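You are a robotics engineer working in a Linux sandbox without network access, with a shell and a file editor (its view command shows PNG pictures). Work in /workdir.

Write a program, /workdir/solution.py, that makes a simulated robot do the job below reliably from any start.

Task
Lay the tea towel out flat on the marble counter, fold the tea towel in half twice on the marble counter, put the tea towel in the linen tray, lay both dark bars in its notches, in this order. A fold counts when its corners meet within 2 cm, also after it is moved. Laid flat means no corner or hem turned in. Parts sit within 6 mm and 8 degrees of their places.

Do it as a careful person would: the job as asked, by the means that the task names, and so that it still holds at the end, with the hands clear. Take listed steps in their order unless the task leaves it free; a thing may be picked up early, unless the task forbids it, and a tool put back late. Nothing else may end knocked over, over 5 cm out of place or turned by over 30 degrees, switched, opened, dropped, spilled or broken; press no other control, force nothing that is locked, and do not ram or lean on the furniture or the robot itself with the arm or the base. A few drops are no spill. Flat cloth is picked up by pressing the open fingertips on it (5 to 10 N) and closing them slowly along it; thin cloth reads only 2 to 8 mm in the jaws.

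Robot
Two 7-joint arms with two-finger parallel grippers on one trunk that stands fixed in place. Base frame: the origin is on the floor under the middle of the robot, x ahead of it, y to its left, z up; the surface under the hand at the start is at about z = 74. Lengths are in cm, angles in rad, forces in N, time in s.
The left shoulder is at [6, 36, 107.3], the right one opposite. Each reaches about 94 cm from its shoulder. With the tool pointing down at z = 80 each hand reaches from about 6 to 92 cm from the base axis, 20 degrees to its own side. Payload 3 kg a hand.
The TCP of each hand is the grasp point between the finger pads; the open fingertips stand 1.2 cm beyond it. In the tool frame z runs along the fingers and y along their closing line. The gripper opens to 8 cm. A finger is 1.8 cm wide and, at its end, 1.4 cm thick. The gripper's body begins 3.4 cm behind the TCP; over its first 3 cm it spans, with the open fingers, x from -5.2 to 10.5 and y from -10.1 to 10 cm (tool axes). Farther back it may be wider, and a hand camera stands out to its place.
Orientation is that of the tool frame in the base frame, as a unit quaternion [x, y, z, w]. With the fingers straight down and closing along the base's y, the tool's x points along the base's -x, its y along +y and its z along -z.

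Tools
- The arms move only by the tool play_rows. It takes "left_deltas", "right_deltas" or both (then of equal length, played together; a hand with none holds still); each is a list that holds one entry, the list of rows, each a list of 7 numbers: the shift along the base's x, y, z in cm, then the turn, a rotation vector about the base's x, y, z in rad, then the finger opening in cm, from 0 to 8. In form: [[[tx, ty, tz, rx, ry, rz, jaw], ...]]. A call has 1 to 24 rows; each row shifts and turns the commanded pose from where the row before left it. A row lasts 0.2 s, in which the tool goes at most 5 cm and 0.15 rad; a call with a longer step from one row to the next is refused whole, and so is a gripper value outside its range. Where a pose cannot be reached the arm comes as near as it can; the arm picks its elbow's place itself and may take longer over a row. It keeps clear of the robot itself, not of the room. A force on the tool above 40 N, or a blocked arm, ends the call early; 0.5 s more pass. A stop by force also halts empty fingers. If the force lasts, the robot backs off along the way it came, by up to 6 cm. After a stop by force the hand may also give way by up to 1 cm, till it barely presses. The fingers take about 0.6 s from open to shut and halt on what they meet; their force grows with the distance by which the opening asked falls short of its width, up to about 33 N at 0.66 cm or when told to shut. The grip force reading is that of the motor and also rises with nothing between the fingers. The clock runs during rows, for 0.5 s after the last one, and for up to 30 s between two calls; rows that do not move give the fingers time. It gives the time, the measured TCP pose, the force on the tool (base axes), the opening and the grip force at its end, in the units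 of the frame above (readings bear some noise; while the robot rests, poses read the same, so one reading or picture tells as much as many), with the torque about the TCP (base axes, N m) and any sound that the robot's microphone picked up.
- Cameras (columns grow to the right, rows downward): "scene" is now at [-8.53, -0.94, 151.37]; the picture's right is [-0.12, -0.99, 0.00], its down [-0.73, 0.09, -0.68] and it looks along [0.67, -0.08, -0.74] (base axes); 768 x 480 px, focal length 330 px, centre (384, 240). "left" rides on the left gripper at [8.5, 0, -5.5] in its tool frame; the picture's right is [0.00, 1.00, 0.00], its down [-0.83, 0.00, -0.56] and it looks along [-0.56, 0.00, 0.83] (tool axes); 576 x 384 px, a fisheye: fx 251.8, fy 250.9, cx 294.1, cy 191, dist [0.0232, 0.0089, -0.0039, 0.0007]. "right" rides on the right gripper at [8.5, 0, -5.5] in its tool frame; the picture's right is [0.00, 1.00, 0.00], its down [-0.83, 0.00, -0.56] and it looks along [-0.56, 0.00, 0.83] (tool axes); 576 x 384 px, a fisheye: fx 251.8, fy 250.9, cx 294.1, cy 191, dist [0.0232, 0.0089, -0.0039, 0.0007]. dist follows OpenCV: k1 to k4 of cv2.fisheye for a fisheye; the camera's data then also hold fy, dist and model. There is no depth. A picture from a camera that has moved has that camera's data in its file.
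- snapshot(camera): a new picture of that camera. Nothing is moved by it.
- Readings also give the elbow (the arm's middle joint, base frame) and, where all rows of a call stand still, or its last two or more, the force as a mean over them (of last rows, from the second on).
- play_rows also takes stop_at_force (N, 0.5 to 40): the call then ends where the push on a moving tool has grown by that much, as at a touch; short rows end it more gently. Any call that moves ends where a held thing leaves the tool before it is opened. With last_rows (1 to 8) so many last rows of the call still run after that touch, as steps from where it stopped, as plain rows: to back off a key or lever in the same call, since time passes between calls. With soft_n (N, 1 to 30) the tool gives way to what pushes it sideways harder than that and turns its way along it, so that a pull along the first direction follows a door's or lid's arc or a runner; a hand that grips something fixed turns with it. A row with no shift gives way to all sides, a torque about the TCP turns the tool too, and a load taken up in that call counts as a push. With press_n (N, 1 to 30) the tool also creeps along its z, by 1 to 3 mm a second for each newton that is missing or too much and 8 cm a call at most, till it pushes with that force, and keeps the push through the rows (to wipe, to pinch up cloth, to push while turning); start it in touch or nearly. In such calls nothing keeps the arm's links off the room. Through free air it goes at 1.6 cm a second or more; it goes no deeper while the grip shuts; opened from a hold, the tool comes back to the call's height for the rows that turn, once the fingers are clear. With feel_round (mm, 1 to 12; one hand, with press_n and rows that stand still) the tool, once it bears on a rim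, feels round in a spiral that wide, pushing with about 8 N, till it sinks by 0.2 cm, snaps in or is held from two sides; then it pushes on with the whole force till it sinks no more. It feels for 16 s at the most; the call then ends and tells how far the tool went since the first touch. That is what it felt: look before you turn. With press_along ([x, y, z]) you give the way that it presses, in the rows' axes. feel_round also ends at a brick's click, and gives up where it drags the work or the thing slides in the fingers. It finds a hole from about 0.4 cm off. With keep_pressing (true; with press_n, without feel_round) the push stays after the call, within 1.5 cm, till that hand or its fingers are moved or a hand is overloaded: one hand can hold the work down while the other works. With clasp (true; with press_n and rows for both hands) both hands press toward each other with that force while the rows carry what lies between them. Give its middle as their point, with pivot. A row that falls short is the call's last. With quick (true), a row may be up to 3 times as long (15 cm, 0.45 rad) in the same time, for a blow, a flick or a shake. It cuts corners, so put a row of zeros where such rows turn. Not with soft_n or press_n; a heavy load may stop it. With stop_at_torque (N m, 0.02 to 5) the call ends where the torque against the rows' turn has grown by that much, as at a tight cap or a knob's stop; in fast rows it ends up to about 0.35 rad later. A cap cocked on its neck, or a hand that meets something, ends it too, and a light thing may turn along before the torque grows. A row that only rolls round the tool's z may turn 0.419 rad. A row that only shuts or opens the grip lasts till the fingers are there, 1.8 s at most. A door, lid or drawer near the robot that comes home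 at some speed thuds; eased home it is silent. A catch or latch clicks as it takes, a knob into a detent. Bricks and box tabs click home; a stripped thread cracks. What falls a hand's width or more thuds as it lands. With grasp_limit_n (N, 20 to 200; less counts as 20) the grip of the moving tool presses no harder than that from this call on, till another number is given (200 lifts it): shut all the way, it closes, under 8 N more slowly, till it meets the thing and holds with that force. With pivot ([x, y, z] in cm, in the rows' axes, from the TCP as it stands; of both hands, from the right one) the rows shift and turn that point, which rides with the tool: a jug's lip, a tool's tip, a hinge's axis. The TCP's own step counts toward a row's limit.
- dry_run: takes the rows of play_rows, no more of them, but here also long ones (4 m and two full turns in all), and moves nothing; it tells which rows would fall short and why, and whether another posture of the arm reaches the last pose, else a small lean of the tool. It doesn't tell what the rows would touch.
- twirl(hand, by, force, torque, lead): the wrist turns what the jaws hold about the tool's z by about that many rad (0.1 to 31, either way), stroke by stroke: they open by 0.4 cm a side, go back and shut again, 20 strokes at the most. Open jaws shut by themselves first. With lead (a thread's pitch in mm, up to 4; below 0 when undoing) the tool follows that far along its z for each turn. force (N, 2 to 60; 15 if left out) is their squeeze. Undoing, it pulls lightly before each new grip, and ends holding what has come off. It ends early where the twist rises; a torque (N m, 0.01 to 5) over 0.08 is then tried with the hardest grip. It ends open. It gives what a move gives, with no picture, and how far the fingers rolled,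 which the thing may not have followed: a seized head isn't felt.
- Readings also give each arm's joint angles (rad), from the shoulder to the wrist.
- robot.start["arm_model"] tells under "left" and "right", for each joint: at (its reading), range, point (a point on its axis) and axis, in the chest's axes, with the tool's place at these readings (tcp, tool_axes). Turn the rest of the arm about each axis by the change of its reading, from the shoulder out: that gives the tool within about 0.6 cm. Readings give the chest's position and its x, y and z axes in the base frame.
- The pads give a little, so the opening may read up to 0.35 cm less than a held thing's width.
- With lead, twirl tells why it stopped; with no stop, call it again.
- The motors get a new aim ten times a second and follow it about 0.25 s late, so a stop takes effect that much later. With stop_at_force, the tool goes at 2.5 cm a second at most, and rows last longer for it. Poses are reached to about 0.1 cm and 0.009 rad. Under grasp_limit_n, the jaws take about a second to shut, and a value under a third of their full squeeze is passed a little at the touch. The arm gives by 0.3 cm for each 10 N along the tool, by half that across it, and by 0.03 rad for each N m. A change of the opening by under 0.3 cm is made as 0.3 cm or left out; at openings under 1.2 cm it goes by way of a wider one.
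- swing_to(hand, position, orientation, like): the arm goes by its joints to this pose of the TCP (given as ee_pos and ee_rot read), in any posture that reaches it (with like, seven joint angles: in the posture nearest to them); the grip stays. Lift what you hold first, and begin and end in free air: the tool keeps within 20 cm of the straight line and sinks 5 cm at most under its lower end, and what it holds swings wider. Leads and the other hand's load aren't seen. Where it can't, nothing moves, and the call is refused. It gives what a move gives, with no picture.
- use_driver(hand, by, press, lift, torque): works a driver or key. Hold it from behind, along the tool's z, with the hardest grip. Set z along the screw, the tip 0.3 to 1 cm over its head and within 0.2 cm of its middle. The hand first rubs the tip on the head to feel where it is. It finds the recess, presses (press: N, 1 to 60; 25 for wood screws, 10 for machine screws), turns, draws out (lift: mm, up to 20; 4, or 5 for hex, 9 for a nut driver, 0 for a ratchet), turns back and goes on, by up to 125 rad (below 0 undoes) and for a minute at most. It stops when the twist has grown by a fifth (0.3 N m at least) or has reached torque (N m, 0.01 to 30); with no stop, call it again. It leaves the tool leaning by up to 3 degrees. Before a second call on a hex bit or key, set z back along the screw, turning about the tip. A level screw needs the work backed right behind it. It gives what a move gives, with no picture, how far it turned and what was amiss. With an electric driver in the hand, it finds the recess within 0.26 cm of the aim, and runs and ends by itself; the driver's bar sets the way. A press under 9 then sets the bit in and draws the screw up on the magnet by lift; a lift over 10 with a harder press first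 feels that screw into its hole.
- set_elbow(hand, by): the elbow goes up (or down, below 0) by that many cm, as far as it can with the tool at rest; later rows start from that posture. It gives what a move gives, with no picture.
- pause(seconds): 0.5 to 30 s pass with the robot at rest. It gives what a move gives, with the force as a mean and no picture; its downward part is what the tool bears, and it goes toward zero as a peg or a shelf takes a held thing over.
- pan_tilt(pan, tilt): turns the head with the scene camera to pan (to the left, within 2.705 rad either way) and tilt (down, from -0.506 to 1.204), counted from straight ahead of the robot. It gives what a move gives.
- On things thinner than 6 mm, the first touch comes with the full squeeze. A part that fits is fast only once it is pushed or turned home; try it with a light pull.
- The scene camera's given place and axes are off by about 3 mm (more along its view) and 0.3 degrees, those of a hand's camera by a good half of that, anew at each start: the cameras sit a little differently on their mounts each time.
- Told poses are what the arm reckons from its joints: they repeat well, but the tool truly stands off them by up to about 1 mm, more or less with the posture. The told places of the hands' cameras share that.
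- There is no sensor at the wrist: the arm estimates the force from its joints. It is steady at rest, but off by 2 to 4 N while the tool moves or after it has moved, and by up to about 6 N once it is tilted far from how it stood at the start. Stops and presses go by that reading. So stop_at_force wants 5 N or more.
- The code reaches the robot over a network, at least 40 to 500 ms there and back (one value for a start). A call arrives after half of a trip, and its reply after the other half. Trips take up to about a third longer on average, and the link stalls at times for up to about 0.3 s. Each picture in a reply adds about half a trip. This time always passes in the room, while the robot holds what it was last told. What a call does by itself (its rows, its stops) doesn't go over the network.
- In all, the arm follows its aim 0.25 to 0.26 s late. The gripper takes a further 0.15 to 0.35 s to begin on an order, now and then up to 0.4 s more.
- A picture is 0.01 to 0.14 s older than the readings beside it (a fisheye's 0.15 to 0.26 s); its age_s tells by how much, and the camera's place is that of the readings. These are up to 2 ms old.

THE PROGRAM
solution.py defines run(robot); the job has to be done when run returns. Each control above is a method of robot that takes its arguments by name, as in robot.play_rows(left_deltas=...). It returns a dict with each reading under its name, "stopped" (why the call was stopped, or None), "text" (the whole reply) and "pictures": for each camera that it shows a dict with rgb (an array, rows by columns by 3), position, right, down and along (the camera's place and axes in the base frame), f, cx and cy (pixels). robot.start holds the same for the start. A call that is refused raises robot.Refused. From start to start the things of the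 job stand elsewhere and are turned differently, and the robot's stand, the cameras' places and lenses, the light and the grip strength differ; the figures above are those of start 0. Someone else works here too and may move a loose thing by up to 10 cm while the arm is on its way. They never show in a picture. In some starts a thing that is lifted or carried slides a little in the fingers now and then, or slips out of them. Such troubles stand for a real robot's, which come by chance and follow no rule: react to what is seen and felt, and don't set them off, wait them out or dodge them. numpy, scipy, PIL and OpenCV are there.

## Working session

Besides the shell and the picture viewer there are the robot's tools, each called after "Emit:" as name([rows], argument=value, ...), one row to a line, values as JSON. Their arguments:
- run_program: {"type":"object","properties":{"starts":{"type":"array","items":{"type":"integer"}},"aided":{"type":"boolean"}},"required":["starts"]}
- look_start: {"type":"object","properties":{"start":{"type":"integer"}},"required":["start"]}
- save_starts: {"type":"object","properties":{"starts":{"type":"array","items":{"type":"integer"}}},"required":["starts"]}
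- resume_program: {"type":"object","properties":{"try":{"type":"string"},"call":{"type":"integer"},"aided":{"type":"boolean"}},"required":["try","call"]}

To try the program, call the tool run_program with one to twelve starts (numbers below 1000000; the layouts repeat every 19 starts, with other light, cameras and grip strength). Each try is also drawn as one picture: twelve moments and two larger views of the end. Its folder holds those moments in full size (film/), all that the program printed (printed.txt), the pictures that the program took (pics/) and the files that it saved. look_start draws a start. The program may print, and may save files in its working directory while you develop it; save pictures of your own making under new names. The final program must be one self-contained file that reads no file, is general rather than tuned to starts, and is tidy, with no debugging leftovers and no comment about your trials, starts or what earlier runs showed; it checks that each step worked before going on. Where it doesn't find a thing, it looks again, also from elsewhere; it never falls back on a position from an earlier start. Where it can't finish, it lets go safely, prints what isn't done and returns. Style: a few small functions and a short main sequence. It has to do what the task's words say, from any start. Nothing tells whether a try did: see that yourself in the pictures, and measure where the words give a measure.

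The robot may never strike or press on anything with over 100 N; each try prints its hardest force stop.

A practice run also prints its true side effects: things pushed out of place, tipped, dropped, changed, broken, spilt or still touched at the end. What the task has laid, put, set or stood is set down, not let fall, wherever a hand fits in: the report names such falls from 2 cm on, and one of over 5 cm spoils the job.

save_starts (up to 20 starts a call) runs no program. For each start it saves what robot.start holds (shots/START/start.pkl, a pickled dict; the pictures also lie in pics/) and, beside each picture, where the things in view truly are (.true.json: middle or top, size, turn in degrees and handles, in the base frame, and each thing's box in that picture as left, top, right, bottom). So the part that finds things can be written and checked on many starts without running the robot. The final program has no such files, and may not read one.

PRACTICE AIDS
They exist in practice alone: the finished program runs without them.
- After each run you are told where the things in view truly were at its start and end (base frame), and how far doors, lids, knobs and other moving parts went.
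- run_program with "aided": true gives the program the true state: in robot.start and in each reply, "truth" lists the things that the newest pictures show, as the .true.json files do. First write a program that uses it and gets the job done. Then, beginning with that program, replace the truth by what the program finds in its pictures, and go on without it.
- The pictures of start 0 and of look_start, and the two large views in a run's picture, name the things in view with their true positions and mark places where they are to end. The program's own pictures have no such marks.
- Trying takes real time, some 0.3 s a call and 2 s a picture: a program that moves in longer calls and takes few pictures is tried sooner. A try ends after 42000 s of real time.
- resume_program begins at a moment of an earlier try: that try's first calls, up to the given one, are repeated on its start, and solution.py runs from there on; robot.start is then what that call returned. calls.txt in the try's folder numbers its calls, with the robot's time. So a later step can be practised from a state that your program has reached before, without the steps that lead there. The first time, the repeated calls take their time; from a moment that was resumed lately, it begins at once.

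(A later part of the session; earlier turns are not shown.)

```bash
cd /workdir && wc -l src/* && cat src/p0_head* src/p3_move*
```

```text
   57 src/p0_head.py
  287 src/p1_see.py
  143 src/p2_things.py
  192 src/p3_move.py
  332 src/p4_towel.py
  155 src/p5_fold.py
  112 src/p6_bars.py
 1278 total
"""Spread a tea towel, fold it twice, put it in the linen tray and lay two bars across it.

Lengths are in cm and angles in degrees, in the robot's base frame.
"""
from collections import namedtuple
from contextlib import suppress
from itertools import product, takewhile

import cv2
import numpy as np
from scipy import ndimage
from scipy.optimize import least_squares, minimize
from scipy.spatial.transform import Rotation

TOP = 74.0                      # height of the counter
TOUCH = 75.4                    # TCP height with the fingertips on cloth
LONG, SHORT = 45.0, 35.0        # the towel's sides
STRIPE = 1.765                  # width of its stripes
PUSH = 10                       # N with which the fingertips bear on cloth
CLEAR = 0.10                    # the worst misfit of a corner that lies open
INSET = 1.7                     # a corner is pinched this far along its hem
SPAN = 41.2                     # between the hands when they hold a long hem taut
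SKEW = 0.6                      # of the spread towel, with which its layers come out even
OVERHANG = 3.5                  # of the folded towel's end, to take it by its faces
TRAY = (28.0, 22.8)             # outer size of the tray
RIM, END_WALL = 78.6, 77.3      # heights of its notched walls and of its end walls
NOTCH, NOTCH_FLOOR = 6.0, 77.3  # how far the notches lie from its middle, and their height
BAR = (24.4, 1.6)               # length and thickness of a bar
GRIP_HEIGHT = 1.5               # of the TCP over a held bar's underside
TRIES, ROUNDS = 8, 14           # fresh starts with the towel, and rounds of looking and acting in a step
PATIENCE = 3000                 # seconds after which the towel is given up
NEAREST = 38.0                  # the hands rise freely only this far from the trunk
CRAMPED = 40.0                  # and pinch well only this far from their shoulders
HANDS = ("left", "right")
SHOULDER = {"left": np.array([6, 36, 107.3]), "right": np.array([6, -36, 107.3])}
MID_YAW = {"left": -65, "right": 35}    # the middle of each wrist's turning range
DOWN = Rotation.from_quat([0, 1, 0, 0])


class Trouble(Exception):
    """A step did not work out."""


def unit(v):
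    return np.asarray(v, float) / np.linalg.norm(v)


def way(angle):
    return np.array([np.cos(np.radians(angle)), np.sin(np.radians(angle))])


def heading(v):
    return np.degrees(np.arctan2(v[1], v[0]))


def left_of(v):
    return np.array([-v[1], v[0]])


# ---------------------------------------------------------------- moving

def pose(at, z, yaw, lean=0.0, pitch=0.0):
    """A hand's pose: it faces the heading yaw; its fingers point down, but to the right by lean and ahead by pitch."""
    return np.array([at[0], at[1], z, yaw, lean, pitch], float)


def raised(spot, z):
    return pose(spot, z, *spot[3:])


def reach(hand, at):
    return np.linalg.norm(at[:2] - SHOULDER[hand][:2])


def wrist_turn(hand, yaw):
    """The heading as it lies within the hand's turning range."""
    return (yaw - MID_YAW[hand] + 180) % 360 - 180 + MID_YAW[hand]


Edge = namedtuple("Edge", "at along inward dip", defaults=[0.0])


def over(hand, edge, z):
    """The pose over a point of an edge, with the jaws across it and tilted down outside it by its dip."""
    return pose(edge.at, z, wrist_turn(hand, heading(edge.along)), -edge.dip * left_of(edge.along) @ edge.inward)


def orientation(hand, spot):
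    """The tool's orientation for a pose, tipped outward where the arm is too short for it and inward where cramped."""
    out, angles = spot[:3] - SHOULDER[hand], np.arange(-40, 80) * 0.015
    turn = Rotation.from_euler("xyz", [-spot[4], -spot[5], spot[3]], degrees=True) * DOWN
    tips = Rotation.from_rotvec(np.outer(angles, unit([out[1], -out[0], 0]))) * turn
    fingers = tips.apply([0, 0, 1])
    wrist = out - 20.7 * fingers
    along = (wrist * fingers).sum(1)
    stretch = np.hypot(along, np.linalg.norm(wrist - along[:, None] * fingers, axis=1) - 8.8)
    strain = np.abs(stretch - np.clip(stretch, np.clip(spot[2] - 58, 19, 27), 70))
    return tips[int(np.argmin(strain + 0.5 * np.abs(angles)))]


class Arms:
    """Both arms and the cameras."""

    def __init__(self, robot):
        self.robot, self.state = robot, dict(robot.start)
        self.jaw = {hand: self.opening(hand) * (self.opening(hand) > 2) for hand in HANDS}
        self.white = {}

    def at(self, hand):
        return np.array(self.state[hand + "_ee_pos"], float)

    def turn(self, hand):
        return Rotation.from_quat(self.state[hand + "_ee_rot"])

    def here(self, hand, z=None):
        """The upright pose nearest to the hand's, at height z if that is given."""
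        q = (self.turn(hand) * DOWN.inv()).as_quat()
        yaw = wrist_turn(hand, np.degrees(2 * np.arctan2(q[2], q[3])))
        return pose(self.at(hand), z or self.at(hand)[2], yaw)

    def aloft(self, hand, z):
        """The upright pose over the hand, at height z or more."""
        x, y, height, yaw = self.here(hand)[:4]
        return pose((max(x, NEAREST), y), max(z, height), yaw)

    def opening(self, hand):
        return min(self.state[hand + "_opening"], 8.0)

    def holds(self, hand):
        return self.jaw[hand] == 0 and self.opening(hand) > 0.08

    def play(self, rows, **options):
        """Play rows for one or both hands and tell whether they were cut short."""
        for first in range(0, max(map(len, rows.values()), default=0), 24):
            deltas = {hand + "_deltas": [np.asarray(r[first:first + 24], float).tolist()] for hand, r in rows.items()}
            try:
                self.state.update(self.robot.play_rows(**deltas, **options))
            except self.robot.Refused as refusal:
                raise Trouble(f"a move was refused: {refusal}") from refusal
            if self.state["stopped"]:
                return True
        return False

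    def leg(self, hand, start, turn, end, count):
        """The rows that take a hand from a pose, held at the given turn, to another."""
        extra = (turn * orientation(hand, start).inv()).as_rotvec()
        turns = Rotation.concatenate([Rotation.from_rotvec(extra * (1 - s)) * orientation(hand, start + (end - start) * s)
                                      for s in np.linspace(0, 1, count + 1)])
        shift = np.tile((end - start)[:3] / count, (count, 1))
        return np.c_[shift, (turns[1:] * turns[:-1].inv()).as_rotvec(), np.full(count, self.jaw[hand])]

    def rows(self, paths, step):
        """The rows that take the hands through their lists of poses together."""
        rows, starts = {hand: [] for hand in paths}, {hand: (self.here(hand), self.turn(hand)) for hand in paths}
        for ends in zip(*paths.values()):
            count, excess = 1, 2
            while excess > 1 and count < 200:
                legs = {hand: self.leg(hand, *starts[hand], end, count) for hand, end in zip(paths, ends)}
                excess = max(np.linalg.norm(leg[:, :6].reshape(-1, 2, 3) / [[step], [0.145]], axis=2).max()
                             for leg in legs.values())
                count = int(np.ceil(count * excess))
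            for hand, end in zip(paths, ends):
                rows[hand] += list(legs[hand])
                starts[hand] = end, orientation(hand, end)
        return rows

    def move(self, step=4.8, **paths):
        """Move the hands through their lists of poses, by at most step in a row."""
        if self.play(self.rows(paths, step)):
            raise Trouble(self.state["stopped"].split(";")[0])
        for hand, path in paths.items():
            if np.linalg.norm(self.at(hand) - path[-1][:3]) > 1.5:
                raise Trouble(f"the {hand} hand did not get where it was sent")

    def feel(self, force, **paths):
        """Move slowly and tell whether a push of that force ended the move."""
        return self.play(self.rows(paths, 0.5), stop_at_force=force)

    def shift(self, **ways):
        """Shift the hands as they are turned."""
        count = 1 + int(max(map(np.linalg.norm, ways.values())) / 2.5)
        self.play({hand: [[*np.divide(by, count), 0, 0, 0, self.jaw[hand]]] * count for hand, by in ways.items()})

    def grip(self, width, *hands):
        self.jaw.update(dict.fromkeys(hands, width))
        self.shift(**dict.fromkeys(hands, (0, 0, 0)))

    def press(self, force, **steps):
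        """Bear down on what lies under the fingertips, then go on through rows while pressing.

        The push is lighter near the shoulder, where the arm is stiff and a sliding fingertip judders.
        """
        if min(reach(hand, self.at(hand)) for hand in steps) < CRAMPED - 3:
            force = min(force, 6)
        steps = {hand: [[0] * 6 + [self.jaw[hand]]] * 4 + rows for hand, rows in steps.items()}
        for first in range(0, max(map(len, steps.values())), 24):
            self.play({hand: rows[first:first + 24] for hand, rows in steps.items()}, press_n=force)

    def touch_down(self, **spots):
        """Bring the hands to just over their poses, or to whatever the fingertips meet first."""
        self.move(**{hand: [raised(spot, max(self.at(hand)[2] - 4, 80.5)), raised(spot, 80.5)] for hand, spot in spots.items()})
        self.feel(10, **{hand: [raised(spot, spot[2] + 0.8)] for hand, spot in spots.items()})

    def pinch(self, width, **edges):
        """Press the open fingertips on the cloth and close them along it, farther in if they catch nothing.

        One finger sweeps an edge inward against the other. Where an edge has no inward, both close alike.
        """
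        widths, step = np.linspace(width, 1.4, round((width - 1.4) / 0.6) + 1, retstep=True)
        for beyond, dip in ((2, 0), (1.3, 2), (-0.3, 0)):
            self.jaw.update(dict.fromkeys(edges, width))
            self.touch_down(**{hand: over(hand, Edge(at + (width / 2 - beyond) * inward, along, inward, max(dip, least)), TOUCH)
                               for hand, (at, along, inward, least) in edges.items()})
            self.press(PUSH, **{hand: [[*edge.inward * -step / 2, 0, 0, 0, 0, w] for w in widths[1:]]
                                for hand, edge in edges.items()})
            self.grip(0, *edges)
            edges = {hand: edge for hand, edge in edges.items() if not self.holds(hand)}
            if not edges:
                return
        raise Trouble("the pinch caught no cloth")

    def rise(self, *hands, z=88):
        self.move(**{hand: [self.here(hand, max(81.5, self.at(hand)[2])), self.aloft(hand, z)] for hand in hands})

    def release(self, width, *hands):
        self.grip(width, *hands)
        self.rise(*hands)

    def stroke(self, force, width, **paths):
        """Press the fingertips on something at the first of some poses and slide it through the others."""
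        self.jaw.update(dict.fromkeys(paths, width))
        self.move(**{hand: [raised(path[0], 88)] for hand, path in paths.items()})
        self.touch_down(**{hand: path[0] for hand, path in paths.items()})
        self.press(force, **self.rows({hand: [raised(spot, self.at(hand)[2]) for spot in path[1:]]
                                       for hand, path in paths.items()}, 0.6))
        self.rise(*paths)

    def attempts(self, count):
        """Count attempts for as long as there is time for them."""
        return takewhile(lambda _: self.state["t"] < PATIENCE, range(count))

    def rest(self, seconds):
        self.state.update(self.robot.pause(seconds=seconds))

    def look(self, camera):
        pic = self.robot.snapshot(camera=camera)["pictures"][camera]
        if camera not in self.white:
            self.white[camera] = marble_white(pic["rgb"])
        return balanced(pic, self.white[camera])
```

```bash
cd /workdir && cat src/p5_fold*
```

```text
# ---------------------------------------------------------------- folding

def see_pack(arms, site, hand, at, inward, z=TOP + 0.7):
    """A plan of the twice folded towel and its corners, as seen looking inward from its short open end."""
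    cloth = view(arms, site, hand, at, z + 24, z)
    return cloth, check_size(in_order(outline(cloth), inward), SHORT / 2, LONG / 2, (2.5, 5.5))


def fold_once(arms, site, sheet):
    """Lift the towel by the middles of its short hems and lay it down doubled, with its open side to the robot.

    Its hems come up over the counter's edge, which keeps their corners from turning under.
    """
    edges = {}
    for hand, side in zip(HANDS, (1, -1)):
        at, behind = sheet.at([side * (LONG / 2 - 2.5)] * 2, [0, 4])
        edges[hand] = Edge(at, -side * left_of(unit(behind - at)), np.zeros(2))
    arms.jaw.update(left=4.8, right=4.8)
    arms.move(**{hand: [over(hand, edge, 92)] for hand, edge in edges.items()})
    arms.pinch(4.8, **edges)
    left, right = arms.at("left"), arms.at("right")
    span, edge, x = np.linalg.norm(left - right), site.front, site.front + 20.5
    arms.move(step=3, **abreast(site.lane, span, ((left[0] + right[0]) / 2, 94), (edge - 4, 94)))
    arms.rest(1)
    arms.move(step=2.5, **abreast(site.lane, span, (edge - 4, 89.5), (edge + 3, 89.5), (edge + 10, 87, 10),
                                  (x - 6, 81, 25), (x - 3.5, 77.7, 25), (x, 77.6, 25)))


def fold_again(arms, site):
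    """Let go of the fold's right end and swing its left end round on to it."""
    left, right = arms.at("left")[:2], arms.at("right")[:2]
    middle, half = (left + right) / 2, np.linalg.norm(left - right) / 2
    arms.release(6, "right")
    arms.move(right=[parked(site, "right")])
    arc = ARC
    arms.move(step=2.5, left=[pose(middle + share * half * way(90 + turn), TOP + height, turn - 90, lean)
                              for turn, share, height, lean in arc])
    arms.release(6, "left")


def brush(arms, quad, z):
    """Brush a wave out of the top layer, from the fold toward the open corner, without bearing on it."""
    inward = lengthwise(quad)
    start, end = (quad[3] - 4.5 * left_of(inward) - way_on * inward for way_on in (4, LONG / 2 + 2))
    at = lambda point, height: pose(point, height, heading(-inward))
    arms.jaw["left"] = 4
    arms.move(left=[at(start, 82)])
    arms.move(step=1, left=[at(start, z), at(end, z)])
    arms.rise("left")


def check_folded(arms, site):
    """Make sure that the top layer covers the others evenly, and give the folded towel's corners."""
    cloth, quad = see_pack(arms, site, "left", (site.front + 12, site.lane - 11), way(90))
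    top = fit_pack(cloth, quad)
    log("   pack", R(top.at(LONG / 2, SHORT / 2) - quad[0]), R(top.at(LONG / 2, 0) - quad[1]))
    return quad


# ---------------------------------------------------------------- into the tray

def see_tray(arms, site, looks=0):
    """The tray's pose and the picture that shows it, from other places after many looks."""
    arms.jaw["right"] = 8
    for x, y in np.roll([(11, -86), (11, -78), (11, -94), (20, -86)], -max(looks - 4, 0), 0):
        arms.move(right=[pose((site.front + x, site.left + y), 106, 0)])
        pic = arms.look("right")
        for tray in find_boxes(pic, site, TRAY_BOX):
            return tray, pic
    raise Trouble("the tray does not show")


def slide_to_edge(arms, site, quad):
    """Turn and slide the folded towel till its short open end stands out over the counter's edge; give that end's y."""
    goal, length = np.array([site.front - OVERHANG, site.lane - 11]), sides(quad)[1::2].mean()
    for slack in (0.4, 0.4, 0.5, 0.7, 0.9):
        inward = lengthwise(quad)
        end, turn = quad[2:].mean(0) - length * inward, heading(inward) / 2
        if abs(end[0] - goal[0]) < slack and abs(turn) < 5 * slack:
            return end[1]
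        arms.stroke(8, 8, left=[pose(end + 11 * inward, TOUCH, turn), pose(end + 11 * inward, TOUCH, -turn),
                                pose(goal + 11 * way(0), TOUCH, -turn)])
        _, quad = see_pack(arms, site, "left", goal + 13 * way(0), way(0))
    raise Trouble("the towel does not slide to the edge")


def scoop_pose(site, y, back, down, width):
    """The pose with the lower fingertip so far back and down from the counter's edge, and the upper one over the cloth.

    The hand lies as flat as the trunk lets it.
    """
    lean = np.clip(3.5 * (site.front - max(back, 1.7) - 18), 25, 65)
    fingers, upward = way(lean - 90), way(lean)
    tip = np.array([site.front - back, TOP - min(down, max(width * upward[1] - 2, 0.3))])
    x, z = tip - 1.2 * fingers + width / 2 * upward
    return pose((x, y), z, 90, lean)


def clamp(arms, site, y):
    """Scoop the overhanging end up with the right hand's lower finger and grip it by its faces; give the hand's lean."""
    entry = scoop_pose(site, y, 4.5, 4.4, 8)
    arms.move(left=[parked(site, "left")], right=[pose((site.front + 8, y), 94, 90)])
    for gap in (0.6, 0.4, 1.0):
        scoop = np.array([(gap, 4.4, 8), (gap, 3.5, 8), (gap, 2.7, 8), (1.1, 2.3, 7), (1.2, 1.9, 6), (1.5, 1.3, 5),
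                          (1.7, 0.5, 4), (1.2, 0.3, 3.4), (0.8, 0.2, 2.8), (0.7, 0, 2), (0.6, -0.1, 1.4)])
        path = [scoop_pose(site, y, *row) for row in scoop]
        arms.jaw["right"] = 8
        arms.move(right=[raised(entry, 82)])
        arms.move(step=2, right=[entry, path[0]])
        if not arms.play({"right": np.c_[np.diff(path, axis=0)[:, :3], np.zeros((len(path) - 1, 3)), scoop[1:, 2]]}):
            arms.grip(0, "right")
            if arms.opening("right") > 0.38:
                return path[0][4]
        arms.jaw["right"] = max(arms.opening("right"), 3)
        arms.shift(right=(-4, 0, 0))
        arms.shift(right=(0, 0, 6))
    raise Trouble("the grip misses a layer")


def put_in_tray(arms, site, pack):
    """Lift the folded towel by its open end, lower it into the far end of the tray and lay it down toward the robot."""
    y = slide_to_edge(arms, site, pack) + 1.5
    tray, _ = see_tray(arms, site)
    lean = clamp(arms, site, y)
    arms.move(step=2.5, right=[pose((site.front + x, y), z, 90, tip) for x, z, tip in ((0, 81, lean - 10), (5, 93, 20), (14, 104, 0))])
    at = lambda x, z, lean=0: pose(tray.at + (x - LONG / 4) * way(tray.angle) + (0, 1.5), z, tray.angle + 90, lean)
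    arms.move(step=3, right=[at(24, 102)])
    arms.rest(1)
    arms.move(step=2, right=[at(23.5, 96.5), at(21, 94), at(14, 88.5), at(8.5, 82.5), at(5.5, 80.3, 16)])
    arms.feel(10, right=[at(4, 78.4, 20)])
    arms.release(4, "right")


def check_stowed(arms, site):
    """Make sure that the towel lies neatly folded in the tray."""
    tray, _ = see_tray(arms, site)
    cloth, quad = see_pack(arms, site, "right", tray.at - (2, 0), way(tray.angle), TOP + 1.5)
    if np.linalg.norm(quad.mean(0) - tray.at) > 3.5 or fit_pack(cloth, quad).misfit > 0.09:
        raise Trouble("the towel does not lie neatly in the tray")


def stow_towel(arms, site):
    """Spread the towel, fold it twice and put it in the tray, starting over where a step goes wrong."""
    for _ in arms.attempts(TRIES):
        try:
            fold_once(arms, site, spread(arms, site))
            fold_again(arms, site)
            put_in_tray(arms, site, check_folded(arms, site))
            return check_stowed(arms, site)
        except Trouble as trouble:
            print("Starting over with the towel:", trouble)
            put_down(arms, site)
    raise Trouble("the towel is not folded and in the tray, and no bar is laid")
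```

```bash
cd /workdir && cat src/p4_towel*
```

```text
# ---------------------------------------------------------------- finding the way about

Site = namedtuple("Site", "front left back lane")


def first_sight(arms):
    for tilt in (0.85, 0.7, 1.0, 0.85):
        counter = find_counter(arms.look("scene"))
        if counter:
            return counter
        arms.robot.pan_tilt(pan=0, tilt=tilt)
    raise Trouble("the marble counter does not show")


def look_with_both(arms, x, y, z):
    arms.move(left=[pose((x, y + 22), z, 0)], right=[pose((x, y - 22), z, 0)])
    arms.rest(0.5)
    return [arms.look(hand) for hand in HANDS]


def survey(arms):
    """The marble's edges, how far back it is free, and the y of the middle of the towel's place."""
    rough = first_sight(arms)
    fronts = [seen.front for seen in map(find_counter, look_with_both(arms, rough.front + 11, rough.left - 50, 107))
              if seen and abs(seen.front - rough.front - 1.5) < 2.5]
    counter = Counter(max(fronts, default=rough.front + 1.5) + 0.25, rough.left)
    card = find_card(look_with_both(arms, counter.front + 23, counter.left - 46, 116), counter)
    lane = np.clip(counter.left - 34, 8, 21)
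    back = min([counter.front + 45] + [x for x, y in card if y > lane - 24])
    return Site(*counter, max(back, counter.front + 30), lane)


def parked(site, hand):
    return pose((site.front + 10, site.lane + {"left": 26, "right": -44}[hand]), 104, 0)


def see_cloth(arms, site, hand, z=TOP + 0.1):
    cloth = Cloth(arms.look(hand), site, z)
    if cloth.mask.sum() < 60 * cloth.res ** 2:
        raise Trouble("the towel does not show")
    return cloth


def view(arms, site, hand, at, height, z=TOP + 0.1):
    """The towel at the level z, as one hand's camera sees it from over a place."""
    arms.jaw[hand] = 1.5
    arms.move(**{hand: [pose((max(at[0], NEAREST), at[1]), height, 0)]})
    return see_cloth(arms, site, hand, z)


def overview(arms, site):
    """The towel as seen from over its place, or else from over the tray."""
    arms.move(right=[parked(site, "right")])
    with suppress(Trouble):
        cloth = view(arms, site, "left", (site.front + 12, site.lane + 2), 107)
        if cloth.points(cloth.mask)[:, 1].mean() > site.lane - 28:
            return cloth
    arms.move(left=[parked(site, "left")])
    return view(arms, site, "right", (site.front + 12, site.lane - 44), 107)


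def abreast(y, span, *points):
    """Paths for both hands, facing each other, through points (x, z) or (x, z, tilt of the fingers toward the robot)."""
    return {hand: [pose((x, y + side * span / 2), z, -90 * side, side * sum(tilt)) for x, z, *tilt in points]
            for hand, side in zip(HANDS, (1, -1))}


def put_down(arms, site):
    """Lower what cloth the hands hold on to the counter, and take them clear."""
    apart = arms.at("left") - arms.at("right")
    if np.linalg.norm(apart) < 22:
        arms.grip(4, "left")
        arms.shift(left=[*14 * unit(apart[:2]), 3])
    laden = {hand: arms.aloft(hand, 88) for hand in HANDS
             if arms.holds(hand) and (arms.at(hand)[2] > 82 or arms.at(hand)[0] < site.front)}
    idle = [hand for hand in HANDS if hand not in laden]
    if idle:
        with suppress(Trouble):
            arms.release(4, *idle)
            arms.move(**{hand: [parked(site, hand)] for hand in idle})
    if laden:
        shift = site.lane - np.mean([start[1] for start in laden.values()])
        with suppress(Trouble):
            arms.move(step=3, **{hand: [start] + [pose((site.front + 14, start[1] + shift), z, start[3]) for z in (start[2], 81)]
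                                 for hand, start in laden.items()})
        with suppress(Trouble):
            arms.release(4, *laden)


# ---------------------------------------------------------------- spreading the towel

def long_edge(corner):
    """The point of the long hem that is pinched to hold a corner."""
    across = left_of(corner.long)
    return Edge(corner.at + INSET * corner.long, corner.long, across * np.sign(across @ corner.short))


def handed(corner, hand):
    """The corner with that hem taken as its long one which the hand would hold at the front of the flat towel."""
    if (left_of(corner.long) @ corner.short > 0) == (hand == "left"):
        return corner
    return corner._replace(long=corner.short, short=corner.long)


def can_pinch(site, hand, corner):
    spot = over(hand, long_edge(handed(corner, hand)), TOUCH)
    return (reach(hand, spot) < 80 and abs(spot[3] - MID_YAW[hand]) < 155
            and site.front - 1.5 < spot[0] < site.back - 9)


def draw_in(arms, site, hand, corner):
    """Slide a corner inward if it lies too near the shoulder, or so near the counter's edge that a finger would miss the top."""
    edge = long_edge(corner)
    lack = site.front + 0.3 - (edge.at - 2 * edge.inward)[0]
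    slide = (lack + 1.5) * way(0) * (lack > 0)
    while reach(hand, edge.at + slide) < CRAMPED:
        slide += 2 * way(-50 * np.sign(SHOULDER[hand][1]))
    if slide.any():
        x, y = corner.at + 5 * unit(corner.long + corner.short)
        at = np.array([max(x, site.front + 2), y])
        arms.stroke(PUSH, 0, **{hand: (pose(at, TOUCH, 0), pose(at + slide, TOUCH, 0))})
    return corner._replace(at=corner.at + slide)


def pinch_corners(arms, site, **corners):
    """Hover over the corners and pinch them if they lie open in a close picture; tell whether they did."""
    corners = {hand: draw_in(arms, site, hand, handed(corner, hand)) for hand, corner in corners.items()}
    arms.jaw.update(dict.fromkeys(corners, 6))
    arms.move(**{hand: [over(hand, long_edge(corner), z) for z in (max(arms.at(hand)[2] - 8, 88), 87)]
                 for hand, corner in corners.items()})
    edges = {}
    for hand, corner in corners.items():
        again = [handed(c, hand) for c in find_corners(Cloth(arms.look(hand), site), CLEAR)]
        again = [c for c in again if np.linalg.norm(c.at - corner.at) < 4 and c.long @ corner.long > 0.7]
        if not again:
            return False
        edges[hand] = long_edge(again[0])
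    arms.pinch(4.8, **edges)
    return True


def pinch_tip(arms, hand, cloth, outward):
    """Pinch the part of the towel that stands out farthest in a direction."""
    along = way(MID_YAW[hand] + (heading(outward) - MID_YAW[hand]) % 180 - 90)
    edge = Edge(tip_of(cloth, outward)[0], along, -outward)
    arms.move(**{hand: [over(hand, edge, max(arms.at(hand)[2] - 8, 92))]})
    arms.pinch(5.4, **{hand: edge})


def pinch_flap(arms, site, cloth):
    """Pinch one of the narrowest tips of the towel's outline with the left hand."""
    tips = [(outward, *tip_of(cloth, outward)) for outward in map(way, range(0, 360, 15))]
    tips = [(area * np.random.uniform(1, 1.5), outward) for outward, (x, y), area in tips
            if site.front + 1 - 2 * outward[0] < x < site.back - 9 and site.lane - 24 < y < site.left - 3]
    if not tips:
        return fetch_towel(arms, site, cloth)
    pinch_tip(arms, "left", cloth, min(tips, key=lambda tip: tip[0])[1])


def fetch_towel(arms, site, cloth):
    """Pinch a towel that has strayed from its place anywhere, to bring it back."""
    points = cloth.points(~cloth.grown(~cloth.mask, 3) & (cloth.x > site.front + 1))
    if not len(points):
        raise Trouble("the towel is out of reach")
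    at = points[np.argmin(np.linalg.norm(points - points.mean(0) - np.random.normal(0, 2, 2), axis=1))]
    hand = "left" if at[1] > site.lane - 20 else "right"
    arms.move(**{other: [pose((max(at[0], NEAREST), at[1]), 100, 0) if other == hand else parked(site, other)] for other in HANDS})
    arms.pinch(6, **{hand: Edge(at, way(0), np.zeros(2))})
    arms.rise(hand, z=122)
    raise Trouble("the towel has to come back to its place")


def trail(arms, site, path):
    """Hang the towel from the left hand and draw it along the counter, so that its lowest corner trails behind.

    The path holds points (y, z), with y counted from where it ends. The towel hangs free at the second one.
    """
    x, end = site.front + 13, min(site.left - 4, site.lane + 28)
    spots = [pose((x, end + y), z, -90) for y, z in path]
    arms.move(left=[pose((x, arms.at("left")[1]), 104, arms.here("left")[3]), *spots[:2]], right=[parked(site, "right")] * 3)
    arms.rest(1)
    arms.move(step=3, left=spots[2:])


def pinch_tail(arms, site):
    """Trail the towel, lower down if it hangs short, and pinch its end with the right hand."""
    for path in (((-39, 138), (-54, 136), (-50, 132), (-21, 122), (0, 101)),
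                 ((-25, 118), (-40, 114), (-37, 107), (-18, 94), (0, 80))):
        trail(arms, site, path)
        head = arms.at("left")[1]
        cloth = view(arms, site, "right", (site.front + 11, head - 42), 102)
        if head - tip_of(cloth, way(-90))[0][1] > 22:
            return pinch_tip(arms, "right", cloth, way(-90))
    raise Trouble("the towel does not trail")


def lay_diagonal(arms, site):
    """Stretch the towel, held by opposite corners, and lay it as a triangle whose free corners point at the robot."""
    y, span = min(site.lane + 29, site.left - 5) - 25, np.clip(np.linalg.norm(arms.at("left") - arms.at("right")), 27.5, 46)
    near, far = max(site.front - 3, NEAREST - 2), min(site.front + 30, site.back - 7)
    arms.rise("right", z=82)
    arms.move(**abreast(y, span, (site.front + 10, 108), (near, 106)))
    arms.feel(8, **abreast(y, 51, (near, 106)))
    span = arms.at("left")[1] - arms.at("right")[1] - 2
    arms.move(step=2.5, **abreast(y, span, (near, 100), (near + 7, 96), (far, 84)))
    arms.release(4, "right")


def pinch_mate(arms, site):
    """Pinch the triangle's free corner that shares a long hem with the one in the left hand, if it lies on top."""
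    held = arms.at("left")[:2]
    cloth = view(arms, site, "right", (site.front + 9, held[1] - 36), 101)
    for corner in (handed(c, "right") for c in find_corners(cloth, CLEAR)):
        hem = held - corner.at
        if (SHORT + 0.5 < np.linalg.norm(hem) < LONG + 1 and hem[0] > 7 and unit(hem) @ corner.long > 0.8
                and can_pinch(site, "right", corner) and lies_on_top(cloth, corner)):
            return pinch_corners(arms, site, right=corner)
    return False


def lay_flat(arms, site):
    """Hang the towel by its long hem and lay it down toward the robot."""
    arms.rise(*HANDS, z=84)
    arms.move(**abreast(site.lane, 35, (site.front + 14, 115)))
    arms.feel(10, **abreast(site.lane, SPAN, (site.front + 14, 115)))
    span = arms.at("left")[1] - arms.at("right")[1]
    if span < 38:
        raise Trouble("the hands hold no long hem")
    x = np.clip(site.back + 2.5, site.front + 37.5, site.front + 42)
    arms.move(step=3, **abreast(site.lane, span, (x, 113, -10), (x, 110.5, -10)))
    arms.rest(1.5)
    arms.move(step=3.5, **abreast(site.lane, span, (x - 8, 105.5, -10), (x - 33.5, 79.8),
                                  (min(x - 33.5, front_line(site) + 4), 79.8)))
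    arms.release(5, *HANDS)


def front_line(site):
    """The x at which the spread towel's near hem belongs: behind the counter's edge if there is room for that."""
    return np.clip(site.back - SHORT - 0.5, site.front - 2.5, site.front + 1.5)


def slide_sheet(arms, site, points, x):
    """Press on the spread towel at two points and slide them till they lie abreast at x."""
    goals = np.c_[[x, x], site.lane + np.array([0.5, -0.5]) * np.linalg.norm(points[0] - points[1])]
    arms.stroke(PUSH, 8, **{hand: (pose(at, TOUCH, 0), pose(goal, TOUCH, 0)) for hand, at, goal in zip(HANDS, points, goals)})


def smooth(arms, site, sheet):
    """Slide the towel till its near hem hangs over the counter's edge and falls open, and draw it back."""
    slide_sheet(arms, site, sheet.at([14, -14], [-8.5] * 2), site.front + 2)
    depth = min(30, site.back - 5 - front_line(site))
    slide_sheet(arms, site, np.array([(site.front - 7 + depth, site.lane + y) for y in (14, -14)]), front_line(site) + depth)


def square_up(arms, site, sheet):
    """Slide the spread towel on to its place."""
    depth = 9 if sheet_corners(sheet)[:2, 0].mean() > front_line(site) + 2 else min(28, site.back - 6 - front_line(site))
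    slide_sheet(arms, site, sheet.at([14, -14], [depth - SHORT / 2] * 2), front_line(site) + depth + 0.5)


def unskew(arms, site, sheet, by):
    """Stretch the spread towel's shorter diagonal, so that its far hem goes so far to the left."""
    depth = min(SHORT - 4, site.back - 6 - sheet_corners(sheet)[:2, 0].mean())
    left, right = sheet.at([LONG / 2 - 4, 4 - LONG / 2], np.array([depth, 4])[::1 if by > 0 else -1] - SHORT / 2)
    pull = (0.5 + 0.5 * abs(by)) * unit(left - right)
    arms.stroke(PUSH, 0, left=(pose(left, TOUCH, 0), pose(left + pull, TOUCH, 0)),
                right=(pose(right, TOUCH, 0), pose(right - pull, TOUCH, 0)))


def spread_by_hem(arms, site, cloth, sheet):
    """Lay a nearly flat towel down anew by its two near corners, if they lie open."""
    corners = find_corners(cloth, CLEAR + 0.03)
    hem = {hand: c for hand, at in zip(HANDS, sheet_corners(sheet)) for c in corners
           if np.linalg.norm(c.at - at) < 2 and can_pinch(site, hand, c)}
    if len(hem) < 2 or not pinch_corners(arms, site, **hem):
        return False
    lay_flat(arms, site)
    return True


def spread_by_corner(arms, site, cloth):
    """From one corner, get the one opposite, then the other end of its long hem, and lay the towel down.

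    Where a corner does not show, the towel is left stretched out, which brings others to light.
    """
    corners = [c for c in find_corners(cloth, CLEAR + 0.02) if can_pinch(site, "left", c) and c.at[1] > site.lane - 20]
    corners.sort(key=lambda c: c.misfit + 0.02 * (handed(c, "left") is not c) + 0.002 * (c.at[0] - c.at[1]))
    arms.move(right=[arms.aloft("right", 95), parked(site, "right")])
    by_corner = any(pinch_corners(arms, site, left=corner) for corner in corners[:3])
    if not by_corner:
        pinch_flap(arms, site, overview(arms, site))
    pinch_tail(arms, site)
    lay_diagonal(arms, site)
    if by_corner and pinch_mate(arms, site):
        lay_flat(arms, site)
    else:
        arms.release(4, "left")


def in_place(site, sheet):
    near = sheet_corners(sheet)[:2]
    behind = near[:, 0] - front_line(site)
    return -1.8 < behind.min() and behind.max() < 7 and np.ptp(behind) < 5 and abs(near[:, 1].mean() - site.lane) < 6


def spread(arms, site):
    """Lay the towel out flat, and give how it lies."""
    remedies = 0
    for done in arms.attempts(ROUNDS):
        cloth, sheet = overview(arms, site), None
        with suppress(Trouble):
            sheet = fit_sheet(cloth, site)
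        try:
            if not sheet or sheet.misfit > 0.11 or remedies > 3:
                remedies = 0
                spread_by_corner(arms, site, cloth)
            elif unevenness(sheet) > 1 + min(0.08 * done, 0.5):
                remedies += 1
                if remedies % 2 or not spread_by_hem(arms, site, cloth, sheet):
                    smooth(arms, site, sheet)
            elif not in_place(site, sheet):
                square_up(arms, site, sheet)
            elif abs(skew(sheet) - SKEW) > 0.5 + 0.05 * done:
                unskew(arms, site, sheet, SKEW - skew(sheet))
            else:
                return sheet
        except Trouble as trouble:
            print("Spreading the towel again:", trouble)
            put_down(arms, site)
    raise Trouble("the towel is not laid flat")
```

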